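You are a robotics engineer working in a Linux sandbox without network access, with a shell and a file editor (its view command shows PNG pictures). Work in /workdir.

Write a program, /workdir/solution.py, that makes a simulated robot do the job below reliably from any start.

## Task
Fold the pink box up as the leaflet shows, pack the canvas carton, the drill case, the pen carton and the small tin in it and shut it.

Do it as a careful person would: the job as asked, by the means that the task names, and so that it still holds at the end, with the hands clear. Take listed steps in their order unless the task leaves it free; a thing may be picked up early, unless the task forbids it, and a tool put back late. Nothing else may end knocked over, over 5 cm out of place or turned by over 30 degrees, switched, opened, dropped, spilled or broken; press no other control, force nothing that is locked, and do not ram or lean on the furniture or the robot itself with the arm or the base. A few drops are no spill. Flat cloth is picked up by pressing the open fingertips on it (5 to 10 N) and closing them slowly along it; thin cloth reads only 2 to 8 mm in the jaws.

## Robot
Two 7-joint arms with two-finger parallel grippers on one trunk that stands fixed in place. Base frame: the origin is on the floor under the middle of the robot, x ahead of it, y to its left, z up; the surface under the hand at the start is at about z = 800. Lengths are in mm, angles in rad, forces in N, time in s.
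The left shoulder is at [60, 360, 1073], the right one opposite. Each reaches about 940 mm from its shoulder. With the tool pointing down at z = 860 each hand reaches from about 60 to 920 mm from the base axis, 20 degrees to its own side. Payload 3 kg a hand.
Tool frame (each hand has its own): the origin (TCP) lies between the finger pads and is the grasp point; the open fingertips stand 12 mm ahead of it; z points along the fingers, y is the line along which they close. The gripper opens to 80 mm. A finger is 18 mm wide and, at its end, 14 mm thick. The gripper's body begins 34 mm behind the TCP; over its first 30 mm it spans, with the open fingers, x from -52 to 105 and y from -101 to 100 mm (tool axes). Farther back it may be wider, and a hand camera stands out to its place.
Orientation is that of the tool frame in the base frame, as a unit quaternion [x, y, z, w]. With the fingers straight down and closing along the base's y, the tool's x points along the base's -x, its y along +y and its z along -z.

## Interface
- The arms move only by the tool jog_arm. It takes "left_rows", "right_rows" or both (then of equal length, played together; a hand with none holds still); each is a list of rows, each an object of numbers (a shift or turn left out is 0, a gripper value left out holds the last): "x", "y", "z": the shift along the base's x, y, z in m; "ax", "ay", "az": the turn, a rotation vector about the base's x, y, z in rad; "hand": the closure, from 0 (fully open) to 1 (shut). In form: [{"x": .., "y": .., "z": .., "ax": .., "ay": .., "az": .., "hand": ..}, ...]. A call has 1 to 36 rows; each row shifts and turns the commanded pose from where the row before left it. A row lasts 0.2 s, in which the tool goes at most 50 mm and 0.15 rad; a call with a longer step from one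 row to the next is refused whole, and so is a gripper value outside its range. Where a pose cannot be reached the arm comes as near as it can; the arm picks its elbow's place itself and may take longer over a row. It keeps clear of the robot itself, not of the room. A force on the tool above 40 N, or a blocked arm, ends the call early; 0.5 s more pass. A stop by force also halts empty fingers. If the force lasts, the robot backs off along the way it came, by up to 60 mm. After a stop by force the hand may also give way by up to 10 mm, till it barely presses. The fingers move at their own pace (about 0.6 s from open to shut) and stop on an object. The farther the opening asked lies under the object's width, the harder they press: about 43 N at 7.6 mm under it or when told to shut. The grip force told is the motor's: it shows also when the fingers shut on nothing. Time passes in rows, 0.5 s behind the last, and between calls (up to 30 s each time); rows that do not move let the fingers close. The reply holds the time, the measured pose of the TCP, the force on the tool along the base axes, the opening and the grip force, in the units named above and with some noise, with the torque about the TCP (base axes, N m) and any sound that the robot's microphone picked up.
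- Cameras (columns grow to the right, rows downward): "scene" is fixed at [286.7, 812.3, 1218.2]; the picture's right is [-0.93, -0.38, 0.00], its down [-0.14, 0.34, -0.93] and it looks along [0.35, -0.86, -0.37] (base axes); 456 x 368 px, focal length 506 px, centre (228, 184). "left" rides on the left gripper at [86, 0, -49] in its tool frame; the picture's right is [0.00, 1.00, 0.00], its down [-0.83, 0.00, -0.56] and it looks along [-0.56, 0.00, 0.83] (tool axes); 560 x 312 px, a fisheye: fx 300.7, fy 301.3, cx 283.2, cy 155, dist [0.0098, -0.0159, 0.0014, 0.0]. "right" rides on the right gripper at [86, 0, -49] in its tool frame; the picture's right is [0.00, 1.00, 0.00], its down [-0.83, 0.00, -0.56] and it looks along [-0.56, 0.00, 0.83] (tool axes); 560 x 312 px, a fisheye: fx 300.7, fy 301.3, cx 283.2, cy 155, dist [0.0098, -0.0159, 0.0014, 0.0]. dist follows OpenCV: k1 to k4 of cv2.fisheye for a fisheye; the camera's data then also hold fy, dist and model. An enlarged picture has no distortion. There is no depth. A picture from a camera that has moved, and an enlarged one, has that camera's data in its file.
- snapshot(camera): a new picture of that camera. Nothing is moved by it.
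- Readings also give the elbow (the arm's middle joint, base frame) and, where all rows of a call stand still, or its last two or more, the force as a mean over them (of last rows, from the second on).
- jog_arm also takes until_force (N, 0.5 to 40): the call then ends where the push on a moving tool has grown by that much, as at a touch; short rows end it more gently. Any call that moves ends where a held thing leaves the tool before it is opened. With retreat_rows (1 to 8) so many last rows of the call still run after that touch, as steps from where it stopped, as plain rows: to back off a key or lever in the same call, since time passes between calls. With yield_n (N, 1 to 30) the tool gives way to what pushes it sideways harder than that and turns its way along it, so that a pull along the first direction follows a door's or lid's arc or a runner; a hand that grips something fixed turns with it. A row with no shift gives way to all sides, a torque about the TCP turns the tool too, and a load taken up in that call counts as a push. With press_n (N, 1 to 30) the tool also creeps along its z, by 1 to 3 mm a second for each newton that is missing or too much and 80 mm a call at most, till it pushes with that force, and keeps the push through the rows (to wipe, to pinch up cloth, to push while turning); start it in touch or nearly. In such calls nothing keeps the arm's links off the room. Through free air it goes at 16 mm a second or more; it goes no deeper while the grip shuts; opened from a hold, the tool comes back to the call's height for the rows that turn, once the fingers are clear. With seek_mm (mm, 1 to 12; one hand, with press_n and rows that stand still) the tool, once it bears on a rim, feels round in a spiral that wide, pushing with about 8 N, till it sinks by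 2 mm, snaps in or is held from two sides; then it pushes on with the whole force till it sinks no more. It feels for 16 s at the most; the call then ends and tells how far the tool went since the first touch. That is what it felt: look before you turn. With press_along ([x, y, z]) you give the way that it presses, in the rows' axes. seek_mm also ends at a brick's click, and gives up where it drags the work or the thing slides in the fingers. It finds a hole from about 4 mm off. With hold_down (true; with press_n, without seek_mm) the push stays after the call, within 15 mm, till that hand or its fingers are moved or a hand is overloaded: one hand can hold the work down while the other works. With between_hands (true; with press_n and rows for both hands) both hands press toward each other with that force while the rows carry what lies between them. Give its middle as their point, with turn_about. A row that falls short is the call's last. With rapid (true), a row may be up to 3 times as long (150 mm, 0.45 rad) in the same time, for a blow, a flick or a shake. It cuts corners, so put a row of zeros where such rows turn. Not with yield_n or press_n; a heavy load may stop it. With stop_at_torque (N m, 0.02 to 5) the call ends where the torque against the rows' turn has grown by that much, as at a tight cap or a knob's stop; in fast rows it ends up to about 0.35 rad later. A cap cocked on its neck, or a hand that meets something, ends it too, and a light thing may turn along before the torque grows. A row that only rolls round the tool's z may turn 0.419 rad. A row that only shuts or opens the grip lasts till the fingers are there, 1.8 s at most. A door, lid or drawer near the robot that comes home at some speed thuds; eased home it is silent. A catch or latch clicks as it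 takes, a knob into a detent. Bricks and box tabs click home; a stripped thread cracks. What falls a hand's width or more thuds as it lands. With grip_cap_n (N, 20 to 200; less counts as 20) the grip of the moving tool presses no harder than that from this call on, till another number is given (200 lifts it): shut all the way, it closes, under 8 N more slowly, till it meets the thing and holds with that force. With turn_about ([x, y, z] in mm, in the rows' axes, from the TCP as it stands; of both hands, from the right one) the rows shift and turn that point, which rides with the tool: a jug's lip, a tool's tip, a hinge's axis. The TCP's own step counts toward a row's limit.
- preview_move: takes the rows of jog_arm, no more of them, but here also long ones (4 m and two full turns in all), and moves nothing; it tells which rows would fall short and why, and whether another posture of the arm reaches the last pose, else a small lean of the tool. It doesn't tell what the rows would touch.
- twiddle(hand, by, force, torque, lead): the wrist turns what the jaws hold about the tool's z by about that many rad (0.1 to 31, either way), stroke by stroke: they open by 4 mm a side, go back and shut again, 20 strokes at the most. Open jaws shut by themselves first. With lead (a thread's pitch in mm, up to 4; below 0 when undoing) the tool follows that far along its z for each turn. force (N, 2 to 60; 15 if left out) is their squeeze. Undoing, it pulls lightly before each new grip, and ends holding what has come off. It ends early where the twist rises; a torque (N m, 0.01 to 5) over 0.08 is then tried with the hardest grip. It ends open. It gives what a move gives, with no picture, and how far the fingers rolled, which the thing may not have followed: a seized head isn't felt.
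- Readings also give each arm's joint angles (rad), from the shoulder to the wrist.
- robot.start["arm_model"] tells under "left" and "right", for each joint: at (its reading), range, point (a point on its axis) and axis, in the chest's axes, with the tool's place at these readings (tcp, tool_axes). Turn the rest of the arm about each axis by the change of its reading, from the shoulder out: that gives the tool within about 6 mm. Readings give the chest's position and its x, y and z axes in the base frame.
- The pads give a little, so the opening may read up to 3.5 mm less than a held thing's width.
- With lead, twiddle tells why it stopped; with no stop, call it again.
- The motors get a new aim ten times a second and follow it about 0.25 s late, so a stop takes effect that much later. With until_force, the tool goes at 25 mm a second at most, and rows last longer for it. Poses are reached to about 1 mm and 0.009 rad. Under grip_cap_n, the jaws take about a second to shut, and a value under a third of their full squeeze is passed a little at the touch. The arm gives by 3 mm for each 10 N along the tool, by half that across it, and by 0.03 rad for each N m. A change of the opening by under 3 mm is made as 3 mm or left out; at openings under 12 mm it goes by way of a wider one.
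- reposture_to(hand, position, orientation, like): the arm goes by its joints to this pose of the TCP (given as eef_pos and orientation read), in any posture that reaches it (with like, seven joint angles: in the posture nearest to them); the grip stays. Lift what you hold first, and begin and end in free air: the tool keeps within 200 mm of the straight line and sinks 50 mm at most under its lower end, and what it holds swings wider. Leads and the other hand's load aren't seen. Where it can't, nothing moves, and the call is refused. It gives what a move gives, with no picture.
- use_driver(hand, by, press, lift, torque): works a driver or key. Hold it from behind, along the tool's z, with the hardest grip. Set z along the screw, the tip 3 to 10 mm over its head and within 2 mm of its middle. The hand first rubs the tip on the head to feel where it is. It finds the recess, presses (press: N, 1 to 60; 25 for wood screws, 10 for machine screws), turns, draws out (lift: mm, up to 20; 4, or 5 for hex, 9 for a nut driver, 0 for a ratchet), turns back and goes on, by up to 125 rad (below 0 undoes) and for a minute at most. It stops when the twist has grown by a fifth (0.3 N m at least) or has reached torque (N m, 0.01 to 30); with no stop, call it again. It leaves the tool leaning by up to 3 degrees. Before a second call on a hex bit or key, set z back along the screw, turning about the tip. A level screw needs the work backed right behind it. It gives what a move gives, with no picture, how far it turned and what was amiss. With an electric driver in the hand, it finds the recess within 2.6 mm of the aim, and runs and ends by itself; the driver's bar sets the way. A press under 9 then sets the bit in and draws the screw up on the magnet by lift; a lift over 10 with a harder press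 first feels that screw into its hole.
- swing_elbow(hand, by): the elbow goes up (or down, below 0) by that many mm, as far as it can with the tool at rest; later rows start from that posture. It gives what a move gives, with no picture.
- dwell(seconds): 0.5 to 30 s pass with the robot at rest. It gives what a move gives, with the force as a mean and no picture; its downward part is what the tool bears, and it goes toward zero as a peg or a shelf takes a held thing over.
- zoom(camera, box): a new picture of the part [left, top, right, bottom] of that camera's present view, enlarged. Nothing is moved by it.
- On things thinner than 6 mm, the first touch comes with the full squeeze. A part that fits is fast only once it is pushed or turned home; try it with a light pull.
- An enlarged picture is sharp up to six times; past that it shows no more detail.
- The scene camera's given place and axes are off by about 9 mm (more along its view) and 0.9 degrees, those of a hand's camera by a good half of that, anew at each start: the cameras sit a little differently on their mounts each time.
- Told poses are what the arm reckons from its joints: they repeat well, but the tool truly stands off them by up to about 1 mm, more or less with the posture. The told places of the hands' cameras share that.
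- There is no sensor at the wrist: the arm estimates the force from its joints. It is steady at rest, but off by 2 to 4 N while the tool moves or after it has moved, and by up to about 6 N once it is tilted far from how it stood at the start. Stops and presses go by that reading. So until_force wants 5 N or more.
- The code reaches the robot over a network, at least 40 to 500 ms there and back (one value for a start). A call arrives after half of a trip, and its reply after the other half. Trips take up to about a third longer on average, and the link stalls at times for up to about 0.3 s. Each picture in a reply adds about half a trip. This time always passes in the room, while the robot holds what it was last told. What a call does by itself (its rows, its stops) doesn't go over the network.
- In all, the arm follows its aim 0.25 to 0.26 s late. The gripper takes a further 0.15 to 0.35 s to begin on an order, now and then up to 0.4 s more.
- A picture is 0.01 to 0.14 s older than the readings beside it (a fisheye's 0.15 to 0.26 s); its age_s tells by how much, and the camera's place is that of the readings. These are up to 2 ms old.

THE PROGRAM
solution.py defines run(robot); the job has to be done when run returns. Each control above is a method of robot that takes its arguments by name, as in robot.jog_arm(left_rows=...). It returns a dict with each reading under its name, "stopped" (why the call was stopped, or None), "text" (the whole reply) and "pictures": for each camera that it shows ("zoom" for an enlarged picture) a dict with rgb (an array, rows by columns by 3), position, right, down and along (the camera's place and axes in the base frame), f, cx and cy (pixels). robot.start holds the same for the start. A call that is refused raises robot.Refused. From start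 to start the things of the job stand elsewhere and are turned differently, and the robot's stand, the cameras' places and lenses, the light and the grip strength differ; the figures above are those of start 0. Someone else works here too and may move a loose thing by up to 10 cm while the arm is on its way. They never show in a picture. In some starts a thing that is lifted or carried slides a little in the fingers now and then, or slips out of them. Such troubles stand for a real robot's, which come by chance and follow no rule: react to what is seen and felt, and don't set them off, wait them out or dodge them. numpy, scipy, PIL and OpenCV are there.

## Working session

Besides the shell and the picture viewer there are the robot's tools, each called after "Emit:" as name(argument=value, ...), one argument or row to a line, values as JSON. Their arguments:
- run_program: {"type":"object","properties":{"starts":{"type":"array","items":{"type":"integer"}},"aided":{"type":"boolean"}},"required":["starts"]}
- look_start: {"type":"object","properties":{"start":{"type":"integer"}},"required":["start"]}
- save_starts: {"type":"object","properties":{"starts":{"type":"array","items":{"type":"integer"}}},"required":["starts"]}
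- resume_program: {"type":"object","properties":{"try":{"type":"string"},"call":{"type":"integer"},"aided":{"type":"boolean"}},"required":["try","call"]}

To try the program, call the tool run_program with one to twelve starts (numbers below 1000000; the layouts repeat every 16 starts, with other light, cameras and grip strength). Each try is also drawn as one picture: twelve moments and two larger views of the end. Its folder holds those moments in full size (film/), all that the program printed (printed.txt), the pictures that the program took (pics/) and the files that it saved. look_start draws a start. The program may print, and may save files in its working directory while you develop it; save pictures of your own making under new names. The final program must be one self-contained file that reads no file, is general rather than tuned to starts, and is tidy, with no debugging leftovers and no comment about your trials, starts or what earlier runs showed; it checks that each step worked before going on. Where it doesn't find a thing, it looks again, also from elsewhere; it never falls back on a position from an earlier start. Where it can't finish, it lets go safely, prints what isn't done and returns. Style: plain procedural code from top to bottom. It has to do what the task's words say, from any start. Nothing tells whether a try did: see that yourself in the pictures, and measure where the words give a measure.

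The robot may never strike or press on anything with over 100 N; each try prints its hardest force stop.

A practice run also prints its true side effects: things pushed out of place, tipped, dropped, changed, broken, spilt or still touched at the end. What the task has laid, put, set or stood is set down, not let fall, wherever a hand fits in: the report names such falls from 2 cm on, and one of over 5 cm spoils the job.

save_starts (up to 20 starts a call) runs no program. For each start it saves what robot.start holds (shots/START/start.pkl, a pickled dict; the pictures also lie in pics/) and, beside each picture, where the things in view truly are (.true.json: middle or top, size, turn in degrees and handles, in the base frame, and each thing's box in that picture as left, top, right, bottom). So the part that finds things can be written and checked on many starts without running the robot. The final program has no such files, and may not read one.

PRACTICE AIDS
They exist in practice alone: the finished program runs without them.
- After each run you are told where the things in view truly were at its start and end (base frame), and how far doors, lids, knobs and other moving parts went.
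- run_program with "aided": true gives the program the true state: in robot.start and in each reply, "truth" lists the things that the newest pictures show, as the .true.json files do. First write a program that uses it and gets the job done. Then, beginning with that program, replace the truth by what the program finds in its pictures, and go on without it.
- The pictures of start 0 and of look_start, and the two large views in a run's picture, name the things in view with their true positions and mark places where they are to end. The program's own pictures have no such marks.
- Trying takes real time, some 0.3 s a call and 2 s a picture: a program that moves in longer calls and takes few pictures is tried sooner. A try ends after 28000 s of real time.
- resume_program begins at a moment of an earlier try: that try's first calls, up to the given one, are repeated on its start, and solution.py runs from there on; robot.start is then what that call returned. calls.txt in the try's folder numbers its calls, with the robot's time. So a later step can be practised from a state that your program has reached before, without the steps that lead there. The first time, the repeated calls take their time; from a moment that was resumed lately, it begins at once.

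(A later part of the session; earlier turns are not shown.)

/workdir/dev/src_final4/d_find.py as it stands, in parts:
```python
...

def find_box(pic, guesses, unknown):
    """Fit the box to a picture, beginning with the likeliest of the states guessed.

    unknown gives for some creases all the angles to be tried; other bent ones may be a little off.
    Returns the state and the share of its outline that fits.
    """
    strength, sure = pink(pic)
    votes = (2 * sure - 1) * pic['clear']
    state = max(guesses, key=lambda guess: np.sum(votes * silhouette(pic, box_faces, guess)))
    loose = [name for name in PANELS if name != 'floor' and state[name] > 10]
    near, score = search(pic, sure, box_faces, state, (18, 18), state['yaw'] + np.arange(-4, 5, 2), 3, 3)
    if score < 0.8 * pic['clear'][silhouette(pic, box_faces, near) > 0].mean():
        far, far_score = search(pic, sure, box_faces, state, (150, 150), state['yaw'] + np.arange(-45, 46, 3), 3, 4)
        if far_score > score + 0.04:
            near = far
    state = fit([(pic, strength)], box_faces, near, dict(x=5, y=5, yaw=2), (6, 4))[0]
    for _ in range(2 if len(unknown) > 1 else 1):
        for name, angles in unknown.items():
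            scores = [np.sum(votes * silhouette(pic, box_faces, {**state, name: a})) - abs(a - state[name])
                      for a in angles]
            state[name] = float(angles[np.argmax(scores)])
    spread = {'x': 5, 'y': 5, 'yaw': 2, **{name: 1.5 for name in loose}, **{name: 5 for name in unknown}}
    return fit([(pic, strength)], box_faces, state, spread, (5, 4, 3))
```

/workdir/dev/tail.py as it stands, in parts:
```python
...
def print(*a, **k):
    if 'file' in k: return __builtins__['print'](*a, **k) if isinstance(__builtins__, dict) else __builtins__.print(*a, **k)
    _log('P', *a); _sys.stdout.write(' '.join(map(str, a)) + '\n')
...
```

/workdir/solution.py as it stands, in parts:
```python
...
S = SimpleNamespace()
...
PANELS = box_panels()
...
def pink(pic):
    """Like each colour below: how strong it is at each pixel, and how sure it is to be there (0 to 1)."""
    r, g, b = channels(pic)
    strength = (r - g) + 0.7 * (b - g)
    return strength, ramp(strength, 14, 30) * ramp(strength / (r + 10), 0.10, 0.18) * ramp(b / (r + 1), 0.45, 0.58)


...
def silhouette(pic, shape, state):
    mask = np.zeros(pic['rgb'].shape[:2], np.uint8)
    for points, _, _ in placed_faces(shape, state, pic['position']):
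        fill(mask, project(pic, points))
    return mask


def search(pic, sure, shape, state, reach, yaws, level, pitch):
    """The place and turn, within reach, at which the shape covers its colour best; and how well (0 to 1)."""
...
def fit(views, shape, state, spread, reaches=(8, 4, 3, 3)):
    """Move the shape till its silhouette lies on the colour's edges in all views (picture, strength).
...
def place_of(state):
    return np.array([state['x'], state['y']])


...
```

View /workdir/v/a.png

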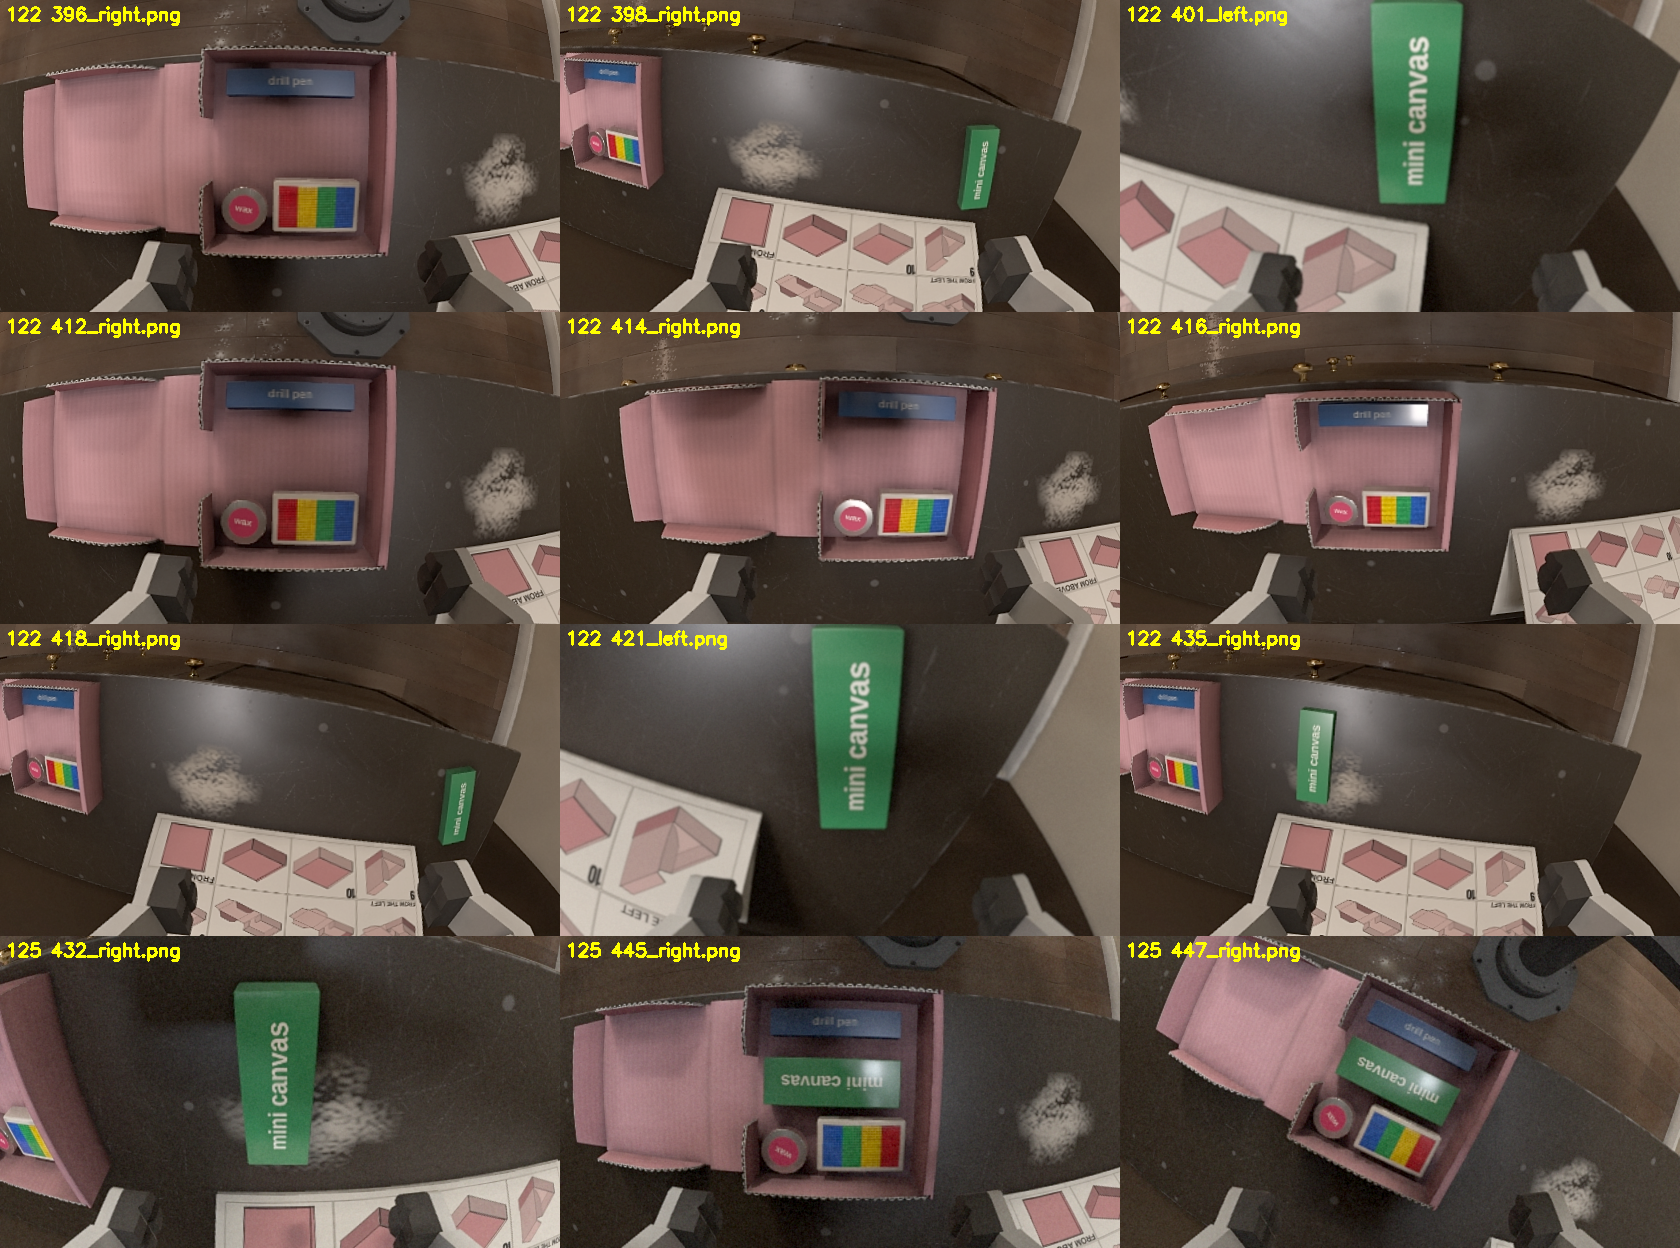

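```bash
cd /workdir && cat src/b_model.py src/c_vision.py; cat dev/peek.py; cat runs/085_start125/pics/445_right.json
```

```text
# ---------------------------------------------------------------- the shapes of the things

def mirrored(half):
    return half + [(-x, y) for x, y in reversed(half)]


def box_panels():
    """name: (parent, a point of the crease, the way outward from it, outline), all as they lie flat."""
    panels = {
        'floor': (None, None, None, mirrored([(91.5, -86.5), (91.5, 86.5)])),
        'front wall': ('floor', (0, 86.5), (0, 1), mirrored([(91.5, 86.5), (91.5, 139.7)])),
        'wall top': ('front wall', (0, 139.7), (0, 1), mirrored([(88.5, 139.7), (88.5, 146.3)])),
        'inner wall': ('wall top', (0, 146.3), (0, 1), mirrored(
            [(88.5, 146.3), (85.5, 198), (67, 198), (65, 201), (33, 201), (31, 198)])),
        'back wall': ('floor', (0, -86.5), (0, -1), mirrored([(91.5, -139.8), (91.5, -86.5)])),
        'lid': ('back wall', (0, -139.8), (0, -1), mirrored([(88, -303), (88, -139.8)])),
        'flap': ('lid', (0, -303), (0, -1), mirrored([(70.5, -347), (82.5, -303)])),
    }
    wing = [(86.7, -146.5), (94, -147), (105, -154), (118.5, -171), (131.5, -194), (131.5, -279), (86.7, -296)]
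    ear = [(94, 83.3), (142.7, 83.3), (142.7, 123), (133, 143.3), (94, 143.3)]
    for side, s in SIDE.items():
        wall = [(91.5, -83.3), (144.7, -83.3), (144.7, 83.3), (91.5, 83.3)]
        panels[side + ' wall'] = ('floor', (s * 91.5, 0), (s, 0), [(s * x, y) for x, y in wall])
        panels[side + ' wing'] = ('lid', (s * 86.7, 0), (s, 0), [(s * x, y) for x, y in wing])
        for end, e in (('front', 1), ('back', -1)):
            panels[f'{side} {end} ear'] = (side + ' wall', (0, e * 83.3), (0, e), [(s * x, e * y) for x, y in ear])
    return panels


def outline_points(corners, spacing):
    """Points along a closed outline, and at each the direction that leads out of it."""
    corners = np.array(corners, float)
    ahead = np.roll(corners, -1, 0)
    sense = np.sign(np.sum(corners[:, 0] * ahead[:, 1] - corners[:, 1] * ahead[:, 0]))
    points, outward, is_corner = [], [], []
    for a, b in zip(corners, ahead):
        n = int(np.ceil(np.linalg.norm(b - a) / spacing))
        along = unit(b - a)
        for i in range(n):
            points.append(np.r_[a + (b - a) * i / n, 0])
            outward.append([sense * along[1], -sense * along[0], 0])
            is_corner.append(i == 0)
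    return np.array(points), np.array(outward), np.array(is_corner)


PANELS = box_panels()
OUTLINES = {name: outline_points(panel[3], 6) for name, panel in PANELS.items()}


def box_faces(state):
    """The panels as they stand: (outline, axes, origin, half thickness) in the box frame."""
    frames = {}
    for name, (parent, crease, outward, _) in PANELS.items():
        if parent is None:
            frames[name] = np.eye(3), 1.5 * UP
            continue
        axes, origin = frames[parent]
        fold = rot((outward[1], -outward[0], 0), state[name])
        crease = np.r_[crease, 0]
        frames[name] = axes @ fold, origin + axes @ (crease - fold @ crease)
    return [(OUTLINES[name], axes, origin, 1.5) for name, (axes, origin) in frames.items()]


def rectangle(a, b):
    return outline_points(mirrored([(a / 2, -b / 2), (a / 2, b / 2)]), 4)


def carton_faces(length, width, height):
    faces = [(rectangle(length, width), np.eye(3), height * UP, 0)]
    for s in (1, -1):
        faces.append((rectangle(length, height), rx(90), np.array([0, s * width / 2, height / 2]), 0))
        faces.append((rectangle(height, width), ry(90), np.array([s * length / 2, 0, height / 2]), 0))
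    return faces


def disc(radius):
    return outline_points([(radius * cos(a), radius * sin(a)) for a in range(0, 360, 30)], 3)


def level_face(outline, height):
    return [(outline, np.eye(3), height * UP, 0)]



# ---------------------------------------------------------------- cameras

def camera_pose(pic, mount=None):
    """The camera's place and axes, put right by what is known of its mount."""
    mount = S.mount[pic['hand']] if mount is None else mount
    axes = np.c_[pic['right'], pic['down'], pic['along']]
    return pic['position'] + axes @ mount[:3], axes @ Rotation.from_rotvec(np.radians(mount[3:])).as_matrix()


def project(pic, points, mount=None):
    place, axes = camera_pose(pic, mount)
    x, y, z = ((np.atleast_2d(points) - place) @ axes).T
    r = np.maximum(np.hypot(x, y), 1e-9)
    t = np.minimum(np.arctan2(r, z), 1.6)
    k = pic['dist']
    scale = t * (1 + k[0] * t ** 2 + k[1] * t ** 4 + k[2] * t ** 6 + k[3] * t ** 8) / r
    return np.c_[pic['cx'] + pic['f'] * x * scale, pic['cy'] + pic['fy'] * y * scale]


def sample(image, pixels):
    pixels = pixels.astype(np.float32)
    return cv2.remap(image, pixels[..., 0], pixels[..., 1], cv2.INTER_LINEAR, borderValue=0)


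def fill(image, polygon, value=1):
    cv2.fillPoly(image, [np.round(np.clip(polygon, -4000, 4000) * 8).astype(np.int32)], value, shift=3)


def clear_of_hands(pic):
    """1 where neither hand hides the view."""
    hidden = np.zeros(pic['rgb'].shape[:2], np.uint8)
    for hand in HANDS:
        tcp, axes = measured(hand)
        gap = S.reply[hand + '_gripper_width'] / 2
        parts = [[(x, s * (gap + y), z) for x in (-12, 14) for z, thick in ((17, 17), (-16, 24), (-45, 40))
                  for y in (-2, thick)] for s in (1, -1)]
        if hand != pic['hand']:
            parts.append([(x, y, z) for x in (-35, 35) for y in (-104, 104) for z in (-32, -130)])
            parts.append([(x, y, z) for x in (-55, 110) for y in (-45, 45) for z in (-32, -220)])
        for part in parts:
            points = tcp + np.array(part) @ axes.T
            if np.min((points - pic['position']) @ pic['along']) > 5:
                fill(hidden, cv2.convexHull(project(pic, points).astype(np.float32))[:, 0])
    return 1 - cv2.dilate(hidden, np.ones((9, 9), np.uint8)).astype(np.float32)


def top_view(pic, image, centre, half, height, pitch):
    """The image as it falls on a level plane; rows run along x and columns along y."""
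    xs = centre[0] + np.arange(-half[0], half[0] + 1e-6, pitch)
    ys = centre[1] + np.arange(-half[1], half[1] + 1e-6, pitch)
    x, y = np.meshgrid(xs, ys, indexing='ij')
    pixels = project(pic, np.c_[x.ravel(), y.ravel(), np.full(x.size, height)])
    return sample(image, pixels.reshape(x.shape + (2,))), xs, ys


# ---------------------------------------------------------------- colours

def channels(pic):
    return np.moveaxis(cv2.GaussianBlur(pic['rgb'].astype(np.float32), (0, 0), 0.7), 2, 0)


def ramp(value, low, high):
    return np.clip((value - low) / (high - low), 0, 1)


def closed(sure):
    """Print and specks on a coloured face count as that colour."""
    sure = cv2.morphologyEx(sure, cv2.MORPH_CLOSE, np.ones((5, 5), np.uint8))
    return np.maximum(sure, binary_fill_holes(sure > 0.5) & (sure <= 0.5))


def pink(pic):
    """Like each colour below: how strong it is at each pixel, and how sure it is to be there (0 to 1)."""
    r, g, b = channels(pic)
    strength = (r - g) + 0.7 * (b - g)
    return strength, ramp(strength, 14, 30) * ramp(strength / (r + 10), 0.10, 0.18) * ramp(b / (r + 1), 0.45, 0.58)


def green(pic):
    r, g, b = channels(pic)
    strength = g - np.maximum(r, b)
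    return strength, closed(ramp(strength / (g + 15), 0.04, 0.14))


def blue(pic):
    r, g, b = channels(pic)
    glare = ramp(b, 190, 225) * ramp(b - r, -6, 0)
    return b - 0.8 * r, closed(np.maximum(ramp((b - np.maximum(r, 0.9 * g)) / (b + 15), 0.12, 0.22), glare))


def yellow(pic):
    r, g, b = channels(pic)
    strength = np.minimum(r, g) - b
    return strength, ramp(strength / (r + 30), 0.25, 0.4)


def rainbow(pic):
    rgb = channels(pic)
    strength = 100 * (rgb.max(0) - rgb.min(0)) / (rgb.max(0) + 20)
    return strength, closed(ramp(strength, 28, 42))


def crimson(pic):
    r, g, b = channels(pic)
    strength = 100 * (r - g) / (r + 25)
    return strength, closed(ramp(strength, 38, 50) * ramp((b - g) / (np.abs(r - g) + 1), 0.0, 0.1))


def pale(pic):
    rgb = channels(pic)
    grey = rgb.mean(0)
    strength = grey - 3 * np.maximum(pink(pic)[0], 0)
    light = ramp(grey / np.percentile(grey, 95), 0.55, 0.75)
    return strength, light * (1 - pink(pic)[1]) * (1 - ramp((rgb.max(0) - rgb.min(0)) / (grey + 15), 0.32, 0.42))


# ---------------------------------------------------------------- fitting a shape to pictures

def placed_faces(shape, state, eye):
    """The outline of each face on the side that the eye sees: points, outward directions, corner flags."""
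    turn, base = rz(state['yaw']), np.array([state['x'], state['y'], S.table + state.get('z', 0)])
    faces = []
    for (points, outward, is_corner), axes, origin, half in shape(state):
        axes, origin = turn @ axes, base + turn @ origin
        origin = origin + axes[:, 2] * half * np.sign((eye - origin) @ axes[:, 2])
        faces.append((origin + points @ axes.T, outward @ axes.T, is_corner))
    return faces


def silhouette(pic, shape, state):
    mask = np.zeros(pic['rgb'].shape[:2], np.uint8)
    for points, _, _ in placed_faces(shape, state, pic['position']):
        fill(mask, project(pic, points))
    return mask


def search(pic, sure, shape, state, reach, yaws, level, pitch):
    """The place and turn, within reach, at which the shape covers its colour best; and how well (0 to 1)."""
    eye = camera_pose(pic)[0]
    height = S.table + state.get('z', 0) + level
    centre = np.array([state['x'], state['y']])
    shadows = []
    for yaw in yaws:
        faces = placed_faces(shape, dict(state, yaw=yaw), eye)
        shadows.append([(eye + (p - eye) * ((height - eye[2]) / (p[:, 2:] - eye[2])))[:, :2] - centre
                        for p, _, _ in faces])
    n = int(max(np.abs(p).max() for polygons in shadows for p in polygons) / pitch) + 5
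    m = np.ceil(np.array(reach) / pitch).astype(int)
    votes, _, _ = top_view(pic, (2 * sure - 1) * pic['clear'], centre, (n + m) * pitch, height, pitch)
    best = (-np.inf, state)
    for yaw, polygons in zip(yaws, shadows):
        mask = np.zeros((2 * n + 1, 2 * n + 1), np.uint8)
        for polygon in polygons:
            fill(mask, polygon[:, ::-1] / pitch + n)
        rim = cv2.dilate(mask, np.ones((9, 9), np.uint8)) - mask
        template = mask.astype(np.float32) - rim * min(1, mask.sum() / rim.sum())
        scores = cv2.matchTemplate(votes, template.astype(np.float32), cv2.TM_CCORR) / np.abs(template).sum()
        i, j = np.unravel_index(np.argmax(scores), scores.shape)
        if scores[i, j] > best[0]:
            x, y = centre + (np.array([i, j]) - m) * pitch
            best = scores[i, j], dict(state, x=x, y=y, yaw=yaw)
    return best[1], best[0]


def find_edges(pic, strength, shape, state, reach):
    """For the points on the shape's silhouette: which they are, their normals and where the colour ends."""
    faces = placed_faces(shape, state, pic['position'])
    points, outward, is_corner = (np.concatenate(part) for part in zip(*faces))
    pixels = project(pic, points)
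    along = np.concatenate([np.roll(p, -1, 0) - p for p, _, _ in faces])
    tangent = project(pic, points + 0.2 * along) - pixels
    normal = tangent[:, ::-1] * [1, -1] / np.maximum(np.linalg.norm(tangent, axis=1), 1e-6)[:, None]
    normal *= np.sign(np.sum(normal * (project(pic, points + outward) - pixels), 1))[:, None]
    steps = np.arange(-reach - 2, reach + 2.01, 0.5)
    lines = pixels[:, None] + steps[None, :, None] * normal[:, None]
    inside = sample(silhouette(pic, shape, state).astype(np.float32), lines)
    edge_on = np.zeros(strength.shape, np.uint8)
    for (rim, out, _), (_, _, _, thickness) in zip(faces, shape(state)):
        if thickness and abs(unit(np.cross(rim[1] - rim[0], out[0])) @ unit(rim.mean(0) - pic['position'])) < 0.16:
            fill(edge_on, project(pic, rim))
    edge_on = sample(cv2.dilate(edge_on, np.ones((3, 3), np.uint8)).astype(np.float32), pixels[:, None])[:, 0] > 0.1
    usable = (~is_corner & ~edge_on & (sample(pic['clear'], lines).min(1) > 0.9)
              & (inside[:, steps >= 2].max(1) < 0.5) & (inside[:, np.abs(steps + 2.5) < 0.6].min(1) > 0.5))
    profile = sample(strength, lines)
    drop = (profile[:, :-4] - profile[:, 4:])
    peak = np.argmax(drop[:, 2:-2], 1) + 2
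    window = np.clip(peak[:, None] + np.arange(-3, 4), 0, drop.shape[1] - 1)
    weight = np.maximum(np.take_along_axis(drop, window, 1), 0) ** 2 + 1e-9
    offset = np.sum(weight * steps[window + 2], 1) / weight.sum(1)
    found = usable & (drop.max(1) > 8)
    return np.flatnonzero(found), normal[found], pixels[found] + offset[found, None] * normal[found], usable.sum()


def fit(views, shape, state, spread, reaches=(8, 4, 3, 3)):
    """Move the shape till its silhouette lies on the colour's edges in all views (picture, strength).

    spread names what may change and by about how much: entries of the state, or the six numbers
    of a camera's mount as (hand, index).  Returns the state and the share of the outline that fits.
    """
    state = dict(state, swell=state.get('swell', 0.))
    spread = dict(spread, swell=0.5)
    names = list(spread)
    sigma = np.array([spread[name] for name in names])

    def unpack(values):
        trial, mounts = dict(state), {hand: S.mount[hand].copy() for hand in HANDS}
        for name, value in zip(names, values):
            if isinstance(name, tuple):
                mounts[name[0]][name[1]] = value
            else:
                trial[name] = value
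        return trial, mounts

    def misses(values):
        trial, mounts = unpack(values)
        parts = []
        for (pic, _), (index, normal, seen, _) in zip(views, edges):
            points = np.concatenate([p for p, _, _ in placed_faces(shape, trial, pic['position'])])[index]
            parts.append(np.sum((project(pic, points, mounts[pic['hand']]) - seen) * normal, 1) + trial['swell'])
        return np.concatenate(parts)

    prior = np.array([S.mount[n[0]][n[1]] if isinstance(n, tuple) else state[n] for n in names], float)
    values = prior.copy()
    for reach in reaches:
        edges = [find_edges(pic, strength, shape, state, reach) for pic, strength in views]
        miss = misses(values)
        slope = np.stack([(misses(values + step) - miss) / 0.05 for step in 0.05 * np.eye(len(names))], 1)
        change = np.zeros(len(names))
        for scale in np.geomspace(reach, reach / 5, 6):
            weight = 1 / (1 + ((miss + slope @ change) / scale) ** 2) ** 2
            normal_matrix = slope.T @ (slope * weight[:, None]) + np.diag(sigma ** -2.)
            change = -np.linalg.solve(normal_matrix, slope.T @ (weight * miss) + (values - prior) / sigma ** 2)
        values += change
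        state, S.mount = unpack(values)
    return state, np.sum(np.abs(miss + slope @ change) < 1.2) / max(20, sum(e[3] for e in edges))

import numpy as np
def run(robot):
    r = robot.start; T = {}
    for c in ('scene', 'left', 'right'):
        T.update({t['name'].replace('pink box ', ''): t for t in robot.snapshot(camera=c)['truth']})
    b = T['pink box']; a = np.radians(b['yaw'] + 180); R = np.array([[np.cos(a), -np.sin(a), 0], [np.sin(a), np.cos(a), 0], [0, 0, 1]])
    print('box', b['centre'], b['yaw'], {n: t['now'] for n, t in T.items() if 'now' in t})
    for h in ('left', 'right'):
        if h + '_eef_pos' in r: print(h, (R.T @ (np.array(r[h + '_eef_pos']) - [*b['centre'][:2], 800])).round(1), r[h + '_wrist_force'], r[h + '_gripper_width'], r[h + '_gripper_force'])
    robot.zoom(camera='scene', box=[270, 130, 420, 250])
{"position": [613.2, -267.7, 1108.2], "right": [-0.0045, 1.0, 0.0049], "down": [0.9973, 0.0042, 0.0736], "along": [0.0735, 0.0051, -0.9973], "f": 300.7, "cx": 283.2, "cy": 155.0, "fy": 301.3, "dist": [0.0098, -0.0159, 0.0014, 0.0], "model": "fisheye", "age_s": 0.208}
```

```bash
cd /workdir && cat > dev/share.py <<'E'
"""share.py : how much of the outline fits on pictures of the packed tray"""
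import sys,glob,json,cv2,numpy as np
from scipy.spatial.transform import Rotation
sys.path.insert(0,'/workdir')
src=open('/workdir/solution.py').read(); G={}; exec(src,G); S=G['S']
S.table=800.
def load(f):
    d=json.load(open(f[:-4]+'.json')); d={k:(np.array(v) if isinstance(v,list) else v) for k,v in d.items()}
    d['rgb']=cv2.imread(f)[:,:,::-1].copy(); d['hand']='right'
    cam=np.c_[d['right'],d['down'],d['along']]; loc=np.c_[[0,1,0],[-0.83,0,-0.56],[-0.56,0,0.83]]
    R=cam@loc.T; u,_,v=np.linalg.svd(R); R=u@v
    S.reply={'right_eef_pos':d['position']-R@[86,0,-49],'right_orientation':Rotation.from_matrix(R).as_quat(),'right_gripper_width':80,
      'left_eef_pos':[400,450,1100],'left_orientation':[0,1,0,0],'left_gripper_width':80}
    d['clear']=G['clear_of_hands'](d); return d
def start_state(pic):
    p=pic['position']+pic['along']*(800-pic['position'][2])/pic['along'][2]
    st={n:0. for n in G['PANELS']}; st.update(x=p[0],y=p[1],yaw=0.)
    for n in st:
        if 'wall' in n or 'ear' in n or 'wing' in n: st[n]=89.5
    st.update({'back wall':2.,'lid':0.,'flap':60.,'left back ear':80.,'right back ear':80.,'left wing':85.,'right wing':85.})
    return st
if __name__=='__main__':
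  for d in sorted(sum([glob.glob(f'/workdir/runs/{r}_start*') for r in sys.argv[1:]],[])):
    p=sorted(glob.glob(d+'/pics/*_right.png'))
    for f in p[-5:-3]:
        pic=load(f)
        if abs(pic['position'][2]-1108)>35 or pic['position'][1]>-150: continue
        S.mount={h:np.zeros(6) for h in G['HANDS']}
        st,sh=G['find_box'](pic,[start_state(pic)],{})
        st,sh1=G['find_box'](pic,[st],{})
        st2,sh2=G['fit']([(pic,G['pink'](pic)[0])],G['box_faces'],st,{'x':5,'y':5,'yaw':2,'back wall':3,'lid':3,'flap':5,'left wing':8,'right wing':8,'left back ear':8,'right back ear':8,**{('right',i):(3 if i<3 else .5) for i in range(6)}},(5,4,3,3))
        print(d[-12:],f[-13:-10],'%.2f %.2f with mount %.2f'%(sh,sh1,sh2),{k:round(float(st2[k]),1) for k in ('x','y','yaw','back wall','lid','flap','left wing','right wing')},'grey %.0f'%pic['rgb'].mean())
E
python dev/share.py 078 085
```

```text
Traceback (most recent call last):
  File "/workdir/dev/share.py", line 26, in <module>
    pic=load(f)
  File "/workdir/dev/share.py", line 14, in load
    d['clear']=G['clear_of_hands'](d); return d
               ~~~~~~~~~~~~~~~~~~~^^^
  File "<string>", line 186, in clear_of_hands
  File "<string>", line 154, in project
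  File "<string>", line 148, in camera_pose
AttributeError: 'types.SimpleNamespace' object has no attribute 'mount'
```

```bash
cd /workdir && sed -i "s/^S.table=800.$/S.table=800.; S.mount={h:np.zeros(6) for h in G['HANDS']}/" dev/share.py && python dev/share.py 078 085; ls runs | tail -40 | tr '\n' ' '
```

```text
078_start116 446 0.32 0.25 with mount 0.14 {'x': 685.3, 'y': -426.4, 'yaw': -6.2, 'back wall': 2.1, 'lid': 0.0, 'flap': 60.0, 'left wing': 91.1, 'right wing': 85.1} grey 61
078_start117 447 0.33 0.34 with mount 0.36 {'x': 589.8, 'y': -290.2, 'yaw': -0.9, 'back wall': 1.9, 'lid': 0.1, 'flap': 60.0, 'left wing': 85.0, 'right wing': 88.1} grey 69
078_start119 418 0.83 0.84 with mount 0.86 {'x': 578.4, 'y': -269.8, 'yaw': -1.1, 'back wall': 2.3, 'lid': -0.7, 'flap': 63.3, 'left wing': 91.6, 'right wing': 92.3} grey 67
078_start120 468 0.30 0.11 with mount 0.21 {'x': 635.4, 'y': -424.9, 'yaw': -5.0, 'back wall': 0.9, 'lid': -0.3, 'flap': 60.0, 'left wing': 98.4, 'right wing': 85.0} grey 56
078_start126 472 0.85 0.86 with mount 0.86 {'x': 587.7, 'y': -272.5, 'yaw': -0.8, 'back wall': 2.4, 'lid': -1.1, 'flap': 58.7, 'left wing': 90.5, 'right wing': 91.5} grey 63
085_start118 447 0.62 0.73 with mount 0.80 {'x': 585.2, 'y': -279.8, 'yaw': -0.5, 'back wall': 2.6, 'lid': -0.8, 'flap': 67.1, 'left wing': 90.8, 'right wing': 91.2} grey 56
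085_start121 458 0.87 0.83 with mount 0.83 {'x': 633.2, 'y': -256.4, 'yaw': -1.0, 'back wall': 2.3, 'lid': -0.2, 'flap': 63.6, 'left wing': 89.6, 'right wing': 90.7} grey 71
085_start122 450 0.76 0.90 with mount 0.91 {'x': 578.2, 'y': -253.4, 'yaw': -0.7, 'back wall': 2.5, 'lid': -1.2, 'flap': 61.4, 'left wing': 92.1, 'right wing': 92.7} grey 57
085_start123 404 0.89 0.73 with mount 0.76 {'x': 581.9, 'y': -292.1, 'yaw': -0.4, 'back wall': 2.3, 'lid': -0.3, 'flap': 62.8, 'left wing': 90.0, 'right wing': 88.8} grey 69
085_start124 429 0.73 0.73 with mount 0.79 {'x': 580.0, 'y': -312.1, 'yaw': 0.3, 'back wall': 2.6, 'lid': -0.1, 'flap': 67.2, 'left wing': 89.7, 'right wing': 89.7} grey 66
085_start125 445 0.15 0.19 with mount 0.25 {'x': 623.5, 'y': -437.1, 'yaw': -1.4, 'back wall': 4.3, 'lid': 0.4, 'flap': 60.0, 'left wing': 96.0, 'right wing': 84.8} grey 51
063_start108 063_start109 064_start109 065_start109 066_start109 066_start110 066_start112 066_start113 066_start114 066_start115 067_start110 068_start110 069_start110 070_start110 071_start110 072_start110 073_start110 074_start110 075_start110 076_start110 077_start110 078_start116 078_start117 078_start118 078_start119 078_start120 078_start126 079_start17 080_start17 081_start18 082_start18 083_start18 084_start18 085_start118 085_start121 085_start122 085_start123 085_start124 085_start125 tmp8 
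```

```bash
cd /workdir && cat > dev/share2.py <<'E'
import sys,time; sys.path.insert(0,'/workdir/dev')
from share import *
def true_state(pic):
    best=None
    st=start_state(pic); st.update({'left wing':90.5,'right wing':91.,'back wall':2.3,'flap':63.,'left back ear':89.,'right back ear':89.})
    for dx in range(-12,13,6):
      for dy in range(-12,13,6):
        S.mount={h:np.zeros(6) for h in G['HANDS']}
        r=G['fit']([(pic,G['pink'](pic)[0])],G['box_faces'],dict(st,x=st['x']+dx,y=st['y']+dy),dict(x=5,y=5,yaw=2),(8,6,4,3))
        if best is None or r[1]>best[1]: best=r
    return best
import pickle,os
if not os.path.exists('/workdir/dev/packed.pkl'):
  out=[]
  for d in sorted(sum([glob.glob(f'/workdir/runs/{r}_start*') for r in ('063','066','078','085')],[])):
    p=sorted(glob.glob(d+'/pics/*_right.png'))
    for f in p[-5:-3]:
        pic=load(f)
        if abs(pic['position'][2]-1108)>50 or pic['position'][1]>-150 or pic['right'][1]<0.95: continue
        st,sh=true_state(pic); out.append((f,st,sh))
  pickle.dump(out,open('/workdir/dev/packed.pkl','wb'))
for f,st,sh in pickle.load(open('/workdir/dev/packed.pkl','rb')):
    pic=load(f); sure=G['pink'](pic)[1]
    near,score=G['search'](pic,sure,G['box_faces'],st,(18,18),st['yaw']+np.arange(-4,5,2),3,3)
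    far,fs=G['search'](pic,sure,G['box_faces'],st,(150,150),st['yaw']+np.arange(-45,46,3),3,4)
    t=time.time(); r,s=G['find_box'](pic,[st],{}); t=time.time()-t
    off=lambda a:'(%4.0f %4.0f %3.0f)'%(a['x']-st['x'],a['y']-st['y'],a['yaw']-st['yaw'])
    moved=[]
    for dx,dy,da in ((30,0,0),(0,-60,0),(0,90,5),(-70,-50,-15)):
        m,ms=G['find_box'](pic,[dict(st,x=st['x']+dx,y=st['y']+dy,yaw=st['yaw']+da)],{})
        moved.append('%3.0f/%.2f'%(np.hypot(m['x']-st['x'],m['y']-st['y']),ms))
    print(f.split('/')[-3],'true %.2f'%sh,'near',off(near),'%.2f'%score,'far',off(far),'%.2f'%fs,'| result',off(r),'%.2f %.1fs'%(s,t),'| moved',*moved)
E
timeout 570 python dev/share2.py
```

```text
063_start105 true 0.50 near (   6  -18  -2) 0.31 far (   8 -152  -6) 0.39 | result (   2 -152  -3) 0.25 0.1s | moved 155/0.26 175/0.25  43/0.34 180/0.18
063_start106 true 0.62 near (   0    0   0) 0.28 far (   0    0   0) 0.30 | result (  -0    5   0) 0.76 0.2s | moved   4/0.73 183/0.20   5/0.76 181/0.17
063_start107 true 0.54 near (   3    0   0) 0.16 far (  16 -152  -6) 0.24 | result (  13 -155  -8) 0.10 0.1s | moved 146/0.19 164/0.13   1/0.59 181/0.17
063_start108 true 0.88 near (   0    0   0) 0.36 far (   0    0   0) 0.38 | result (  -1   -0   0) 0.99 0.1s | moved   1/0.99 174/0.15   1/0.99 180/0.17
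063_start109 true 0.11 near (  -3   18   4) -0.01 far ( -32   60  36) 0.30 | result ( -30   63  40) 0.07 0.1s | moved  66/0.07  60/0.15 231/0.48  71/0.12
066_start109 true 0.63 near (   0   -3   0) 0.24 far (  12 -152  -3) 0.28 | result (   8 -160  -1) 0.30 0.1s | moved 160/0.28 163/0.22   6/0.84 183/0.18
066_start112 true 0.68 near (   3    0   0) 0.33 far (   0    0   0) 0.34 | result (   2   -0  -0) 0.82 0.1s | moved   2/0.84 189/0.33   2/0.82 189/0.18
066_start113 true 0.60 near (   3   -3   0) 0.30 far (   4    0   0) 0.31 | result (  -1    7   0) 0.77 0.1s | moved   7/0.78 164/0.14  19/0.36 171/0.10
066_start114 true 0.66 near (   3   -3   0) 0.24 far (  12 -152  -6) 0.28 | result (  -1    6  -0) 0.83 0.2s | moved 154/0.17 182/0.24   6/0.84 183/0.16
066_start115 true 0.59 near (   3    3   0) 0.27 far (   4   12   0) 0.29 | result (  -1    6   0) 0.78 0.1s | moved  10/0.65 179/0.22   6/0.77 177/0.17
078_start116 true 0.71 near (   3   -3   0) 0.23 far (  12 -152  -6) 0.29 | result (   8 -161  -5) 0.30 0.1s | moved 159/0.34 162/0.22   6/0.79 181/0.17
078_start117 true 0.36 near (  12    0   0) 0.23 far (  20 -152  -6) 0.27 | result (  12   -0   0) 0.38 0.1s | moved  12/0.38 170/0.09  35/0.22 172/0.16
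078_start119 true 0.68 near (   0    0   0) 0.36 far (   0    0   0) 0.38 | result (  -1    1   0) 0.84 0.2s | moved   2/0.84   2/0.84   2/0.85   2/0.84
078_start120 true 0.67 near (   0    6   0) 0.25 far (   8 -152  -3) 0.30 | result (   3 -161  -4) 0.21 0.1s | moved 161/0.20 162/0.18   5/0.83 181/0.18
078_start126 true 0.66 near (   3    0   0) 0.30 far (   4    0   0) 0.33 | result (   1    0  -0) 0.83 0.1s | moved   1/0.84 198/0.32   1/0.83 196/0.18
085_start118 true 0.61 near (   3    6   0) 0.29 far (   0    8   0) 0.30 | result (  -0    5   0) 0.73 0.2s | moved   8/0.64   8/0.63   5/0.73 179/0.12
085_start121 true 0.66 near (   0    0   0) 0.30 far (   0    0   0) 0.32 | result (  -0    4  -0) 0.83 0.2s | moved   4/0.83 182/0.12   4/0.82 187/0.18
085_start122 true 0.71 near (   0    0   0) 0.31 far (   0    0   0) 0.33 | result (  -1    1  -0) 0.88 0.1s | moved   1/0.88 186/0.16   1/0.87 186/0.14
085_start123 true 0.61 near (   0    0   0) 0.31 far (   0    0   0) 0.33 | result (  -1    6  -0) 0.82 0.1s | moved   6/0.82   8/0.71   6/0.82 183/0.14
085_start124 true 0.73 near (  -3    0   2) 0.28 far (   4    4   0) 0.31 | result (  -1    5   0) 0.83 0.1s | moved  10/0.70  10/0.70   5/0.82   6/0.86
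085_start125 true 0.72 near (   3    0   0) 0.28 far (  12 -152  -3) 0.33 | result (   8 -156  -1) 0.20 0.2s | moved 155/0.18 190/0.21   1/0.91 190/0.17
```

```bash
cd /workdir && python - <<'E'
import sys; sys.path.insert(0,'dev')
from share import *
import pickle
ims=[]
for f,st,sh in pickle.load(open('/workdir/dev/packed.pkl','rb')):
    if f.split('/')[-3][-3:] not in ('107','116','117','125'): continue
    pic=load(f); sure=G['pink'](pic)[1]
    g=lambda a:cv2.cvtColor((a*255).astype(np.uint8),cv2.COLOR_GRAY2BGR)
    ims.append(np.hstack([cv2.imread(f),g(sure),g(G['closed'](sure))]))
cv2.imwrite('v/a.png',np.vstack(ims))
E
```

```text
(no output)
```

View /workdir/v/a.png

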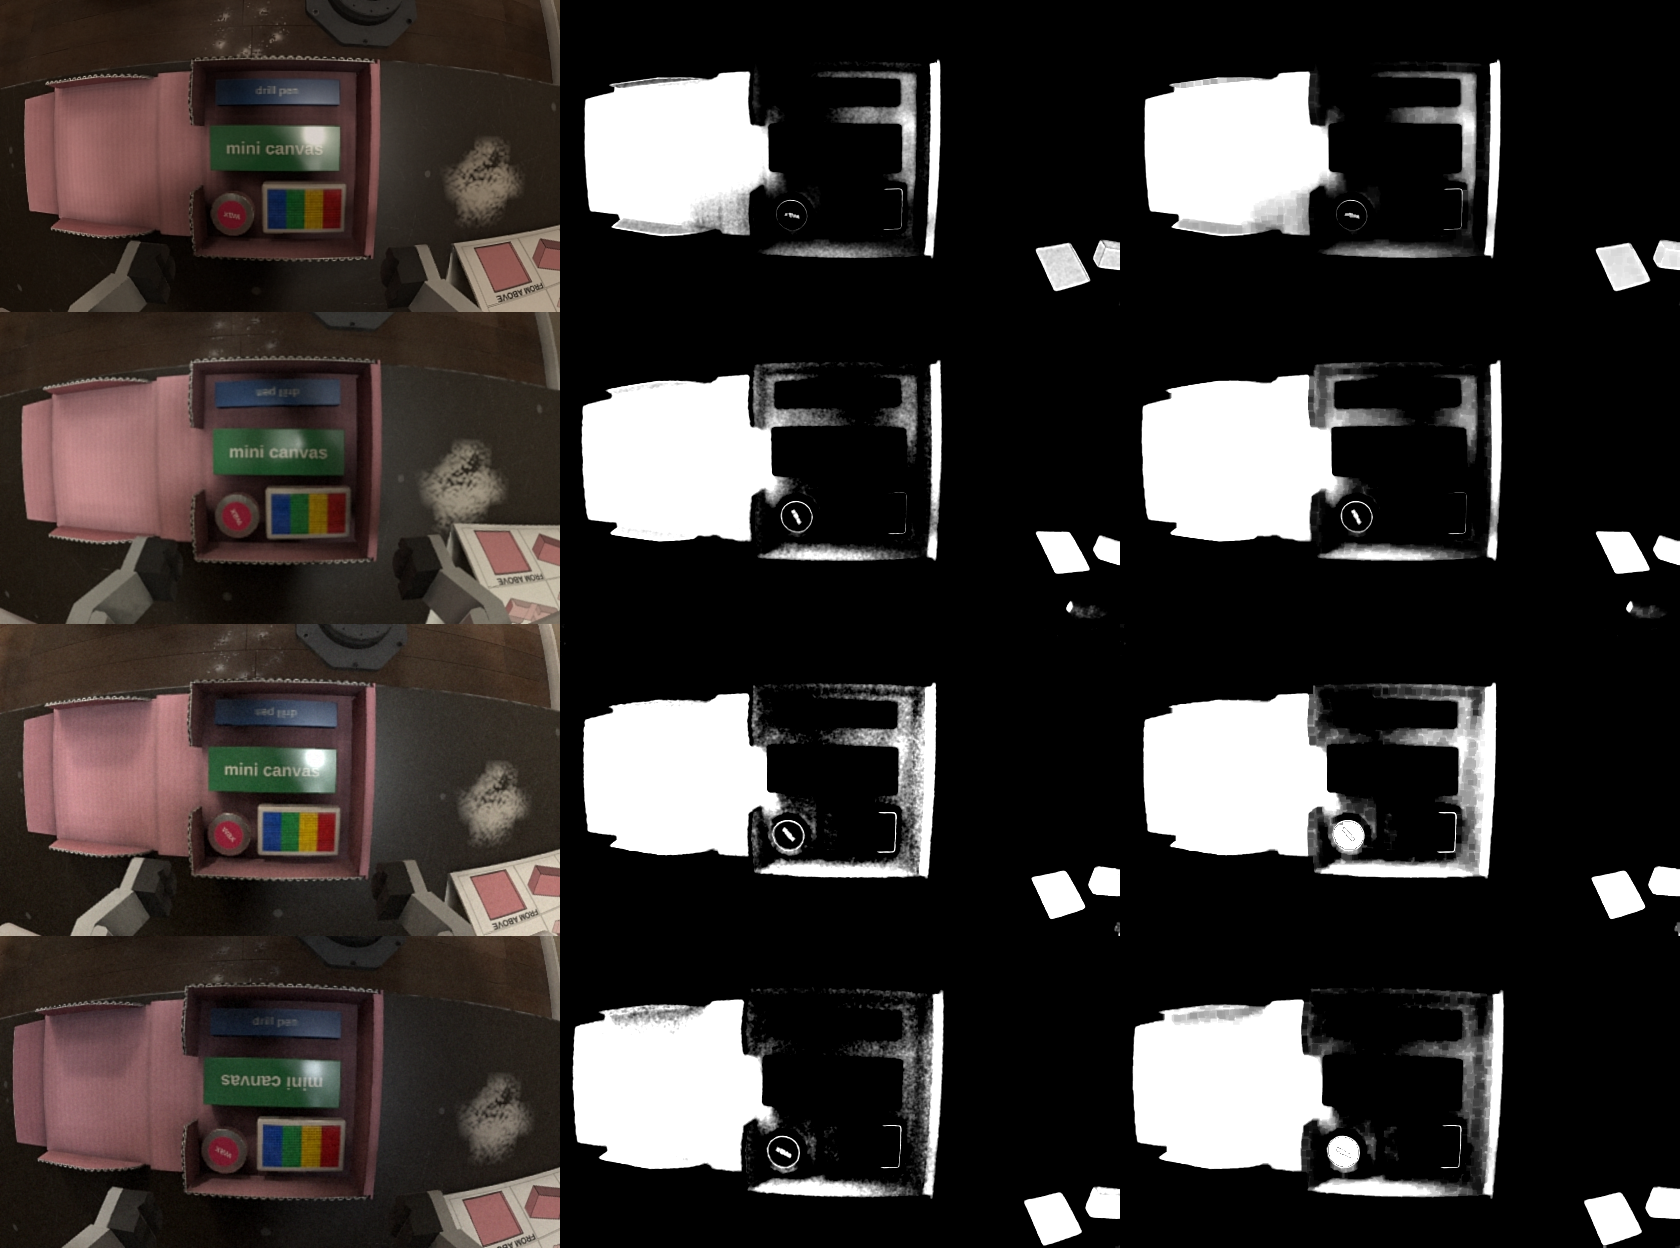

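```bash
cd /workdir && python - <<'E'
import sys; sys.path.insert(0,'dev')
from ed import sub
s=open('src/d_find.py').read()
i=s.index('def find_box(')
s=s[:i]+'''def fit_box(pic, state, unknown):
    """From a rough place, fit the box and its creases.  Returns the state and the share of its outline that fits.

    unknown gives for some creases all the angles to be tried; other bent ones may be a little off.
    """
    strength, sure = pink(pic)
    votes = (2 * sure - 1) * pic['clear']
    loose = [name for name in PANELS if name != 'floor' and state[name] > 10]
    state = fit([(pic, strength)], box_faces, state, dict(x=5, y=5, yaw=2), (6, 4))[0]
    for _ in range(2 if len(unknown) > 1 else 1):
        for name, angles in unknown.items():
            scores = [np.sum(votes * silhouette(pic, box_faces, {**state, name: a})) - abs(a - state[name])
                      for a in angles]
            state[name] = float(angles[np.argmax(scores)])
    spread = {'x': 5, 'y': 5, 'yaw': 2, **{name: 1.5 for name in loose}, **{name: 5 for name in unknown}}
    return fit([(pic, strength)], box_faces, state, spread, (5, 4, 3))


def find_box(pic, guesses, unknown):
    """Find the box near the likeliest of the states guessed, or farther off if it fits better there."""
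    sure = pink(pic)[1]
    state = max(guesses, key=lambda guess: np.sum((2 * sure - 1) * pic['clear'] * silhouette(pic, box_faces, guess)))
    near, score = search(pic, sure, box_faces, state, (18, 18), state['yaw'] + np.arange(-4, 5, 2), 3, 3)
    found = [fit_box(pic, near, unknown)]
    if score < 0.8 * pic['clear'][silhouette(pic, box_faces, near) > 0].mean():
        # The shaded inside of the tray hardly looks pink, so here a lack of pink counts for little.
        far = search(pic, 0.4 + 0.6 * sure, box_faces, state, (150, 150), state['yaw'] + np.arange(-45, 46, 3), 3, 4)[0]
        if np.linalg.norm(place_of(far) - place_of(near)) > 8 or abs(far['yaw'] - near['yaw']) > 4:
            found.append(fit_box(pic, far, unknown))
    return max(found, key=lambda result: result[1])

'''
open('src/d_find.py','w').write(s)
E
python dev/build.py final; awk 'length>120' solution.py; timeout 570 python dev/share2.py | cut -c1-24,70-; grep -n "find_box" src/*.py
```

```text
063_start105 true 0.50 n0.39 | result (  -0  -10   0) 0.52 0.2s | moved  10/0.53  10/0.53  50/0.39 176/0.22
063_start106 true 0.62 n0.30 | result (  -0    5   0) 0.76 0.1s | moved   5/0.76   8/0.59   5/0.76   8/0.59
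063_start107 true 0.54 n0.24 | result (  -0    1   0) 0.58 0.2s | moved  15/0.54  15/0.54   1/0.58  15/0.54
063_start108 true 0.88 n0.38 | result (  -1   -0   0) 0.99 0.1s | moved   1/0.99   1/0.99   1/0.99   1/0.99
063_start109 true 0.11 n 0.30 | result ( -31  161   8) 0.15 0.2s | moved 164/0.15  87/0.10 231/0.48  87/0.12
066_start109 true 0.63 n0.28 | result (  -1    6   0) 0.84 0.1s | moved   6/0.84   9/0.74   2/0.78   9/0.74
066_start112 true 0.68 n0.34 | result (   2   -0  -0) 0.82 0.2s | moved   2/0.84   2/0.81   2/0.82   2/0.83
066_start113 true 0.60 n0.31 | result (  -1    7   0) 0.77 0.1s | moved   7/0.79  10/0.58  17/0.38   7/0.79
066_start114 true 0.66 n0.28 | result (  -1    6  -0) 0.83 0.1s | moved   6/0.85   8/0.72   6/0.83   8/0.71
066_start115 true 0.59 n0.29 | result (  -1    6   0) 0.78 0.1s | moved   6/0.78  10/0.64   6/0.77  10/0.65
078_start116 true 0.71 n0.29 | result (  -1    6   0) 0.78 0.1s | moved   7/0.80  10/0.67   6/0.79  10/0.68
078_start117 true 0.36 n0.27 | result (  12   -0   0) 0.38 0.1s | moved  12/0.38  16/0.23  88/0.18  16/0.23
078_start119 true 0.68 n0.38 | result (  -1    1   0) 0.84 0.1s | moved   2/0.84   2/0.84   2/0.83   2/0.84
078_start120 true 0.67 n0.30 | result (  -1    5   0) 0.80 0.1s | moved   5/0.80   7/0.67   4/0.80   7/0.68
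078_start126 true 0.66 n0.33 | result (   1    0  -0) 0.83 0.1s | moved   1/0.84   1/0.84   1/0.83   1/0.83
085_start118 true 0.61 n0.30 | result (  -0    5   0) 0.73 0.1s | moved   5/0.73   8/0.64   5/0.73   8/0.64
085_start121 true 0.66 n0.32 | result (  -0    4  -0) 0.83 0.1s | moved   4/0.83   4/0.84   2/0.83   4/0.84
085_start122 true 0.71 n0.33 | result (  -1    1  -0) 0.88 0.1s | moved   1/0.88   1/0.88   1/0.87   1/0.87
085_start123 true 0.61 n0.33 | result (  -1    6  -0) 0.82 0.1s | moved   5/0.81   8/0.71   6/0.82   8/0.71
085_start124 true 0.73 n0.31 | result (  -1    5   0) 0.83 0.2s | moved  10/0.70  10/0.70   5/0.83   6/0.86
085_start125 true 0.72 n0.33 | result (   0    0  -0) 0.84 0.1s | moved   1/0.91   1/0.92   1/0.91   0/0.85
src/d_find.py:140:def find_box(pic, guesses, unknown):
src/e_motion.py:195:        state, share = find_box(pic, [{**S.box, **guess} for guess in guesses], unknown or {})
```

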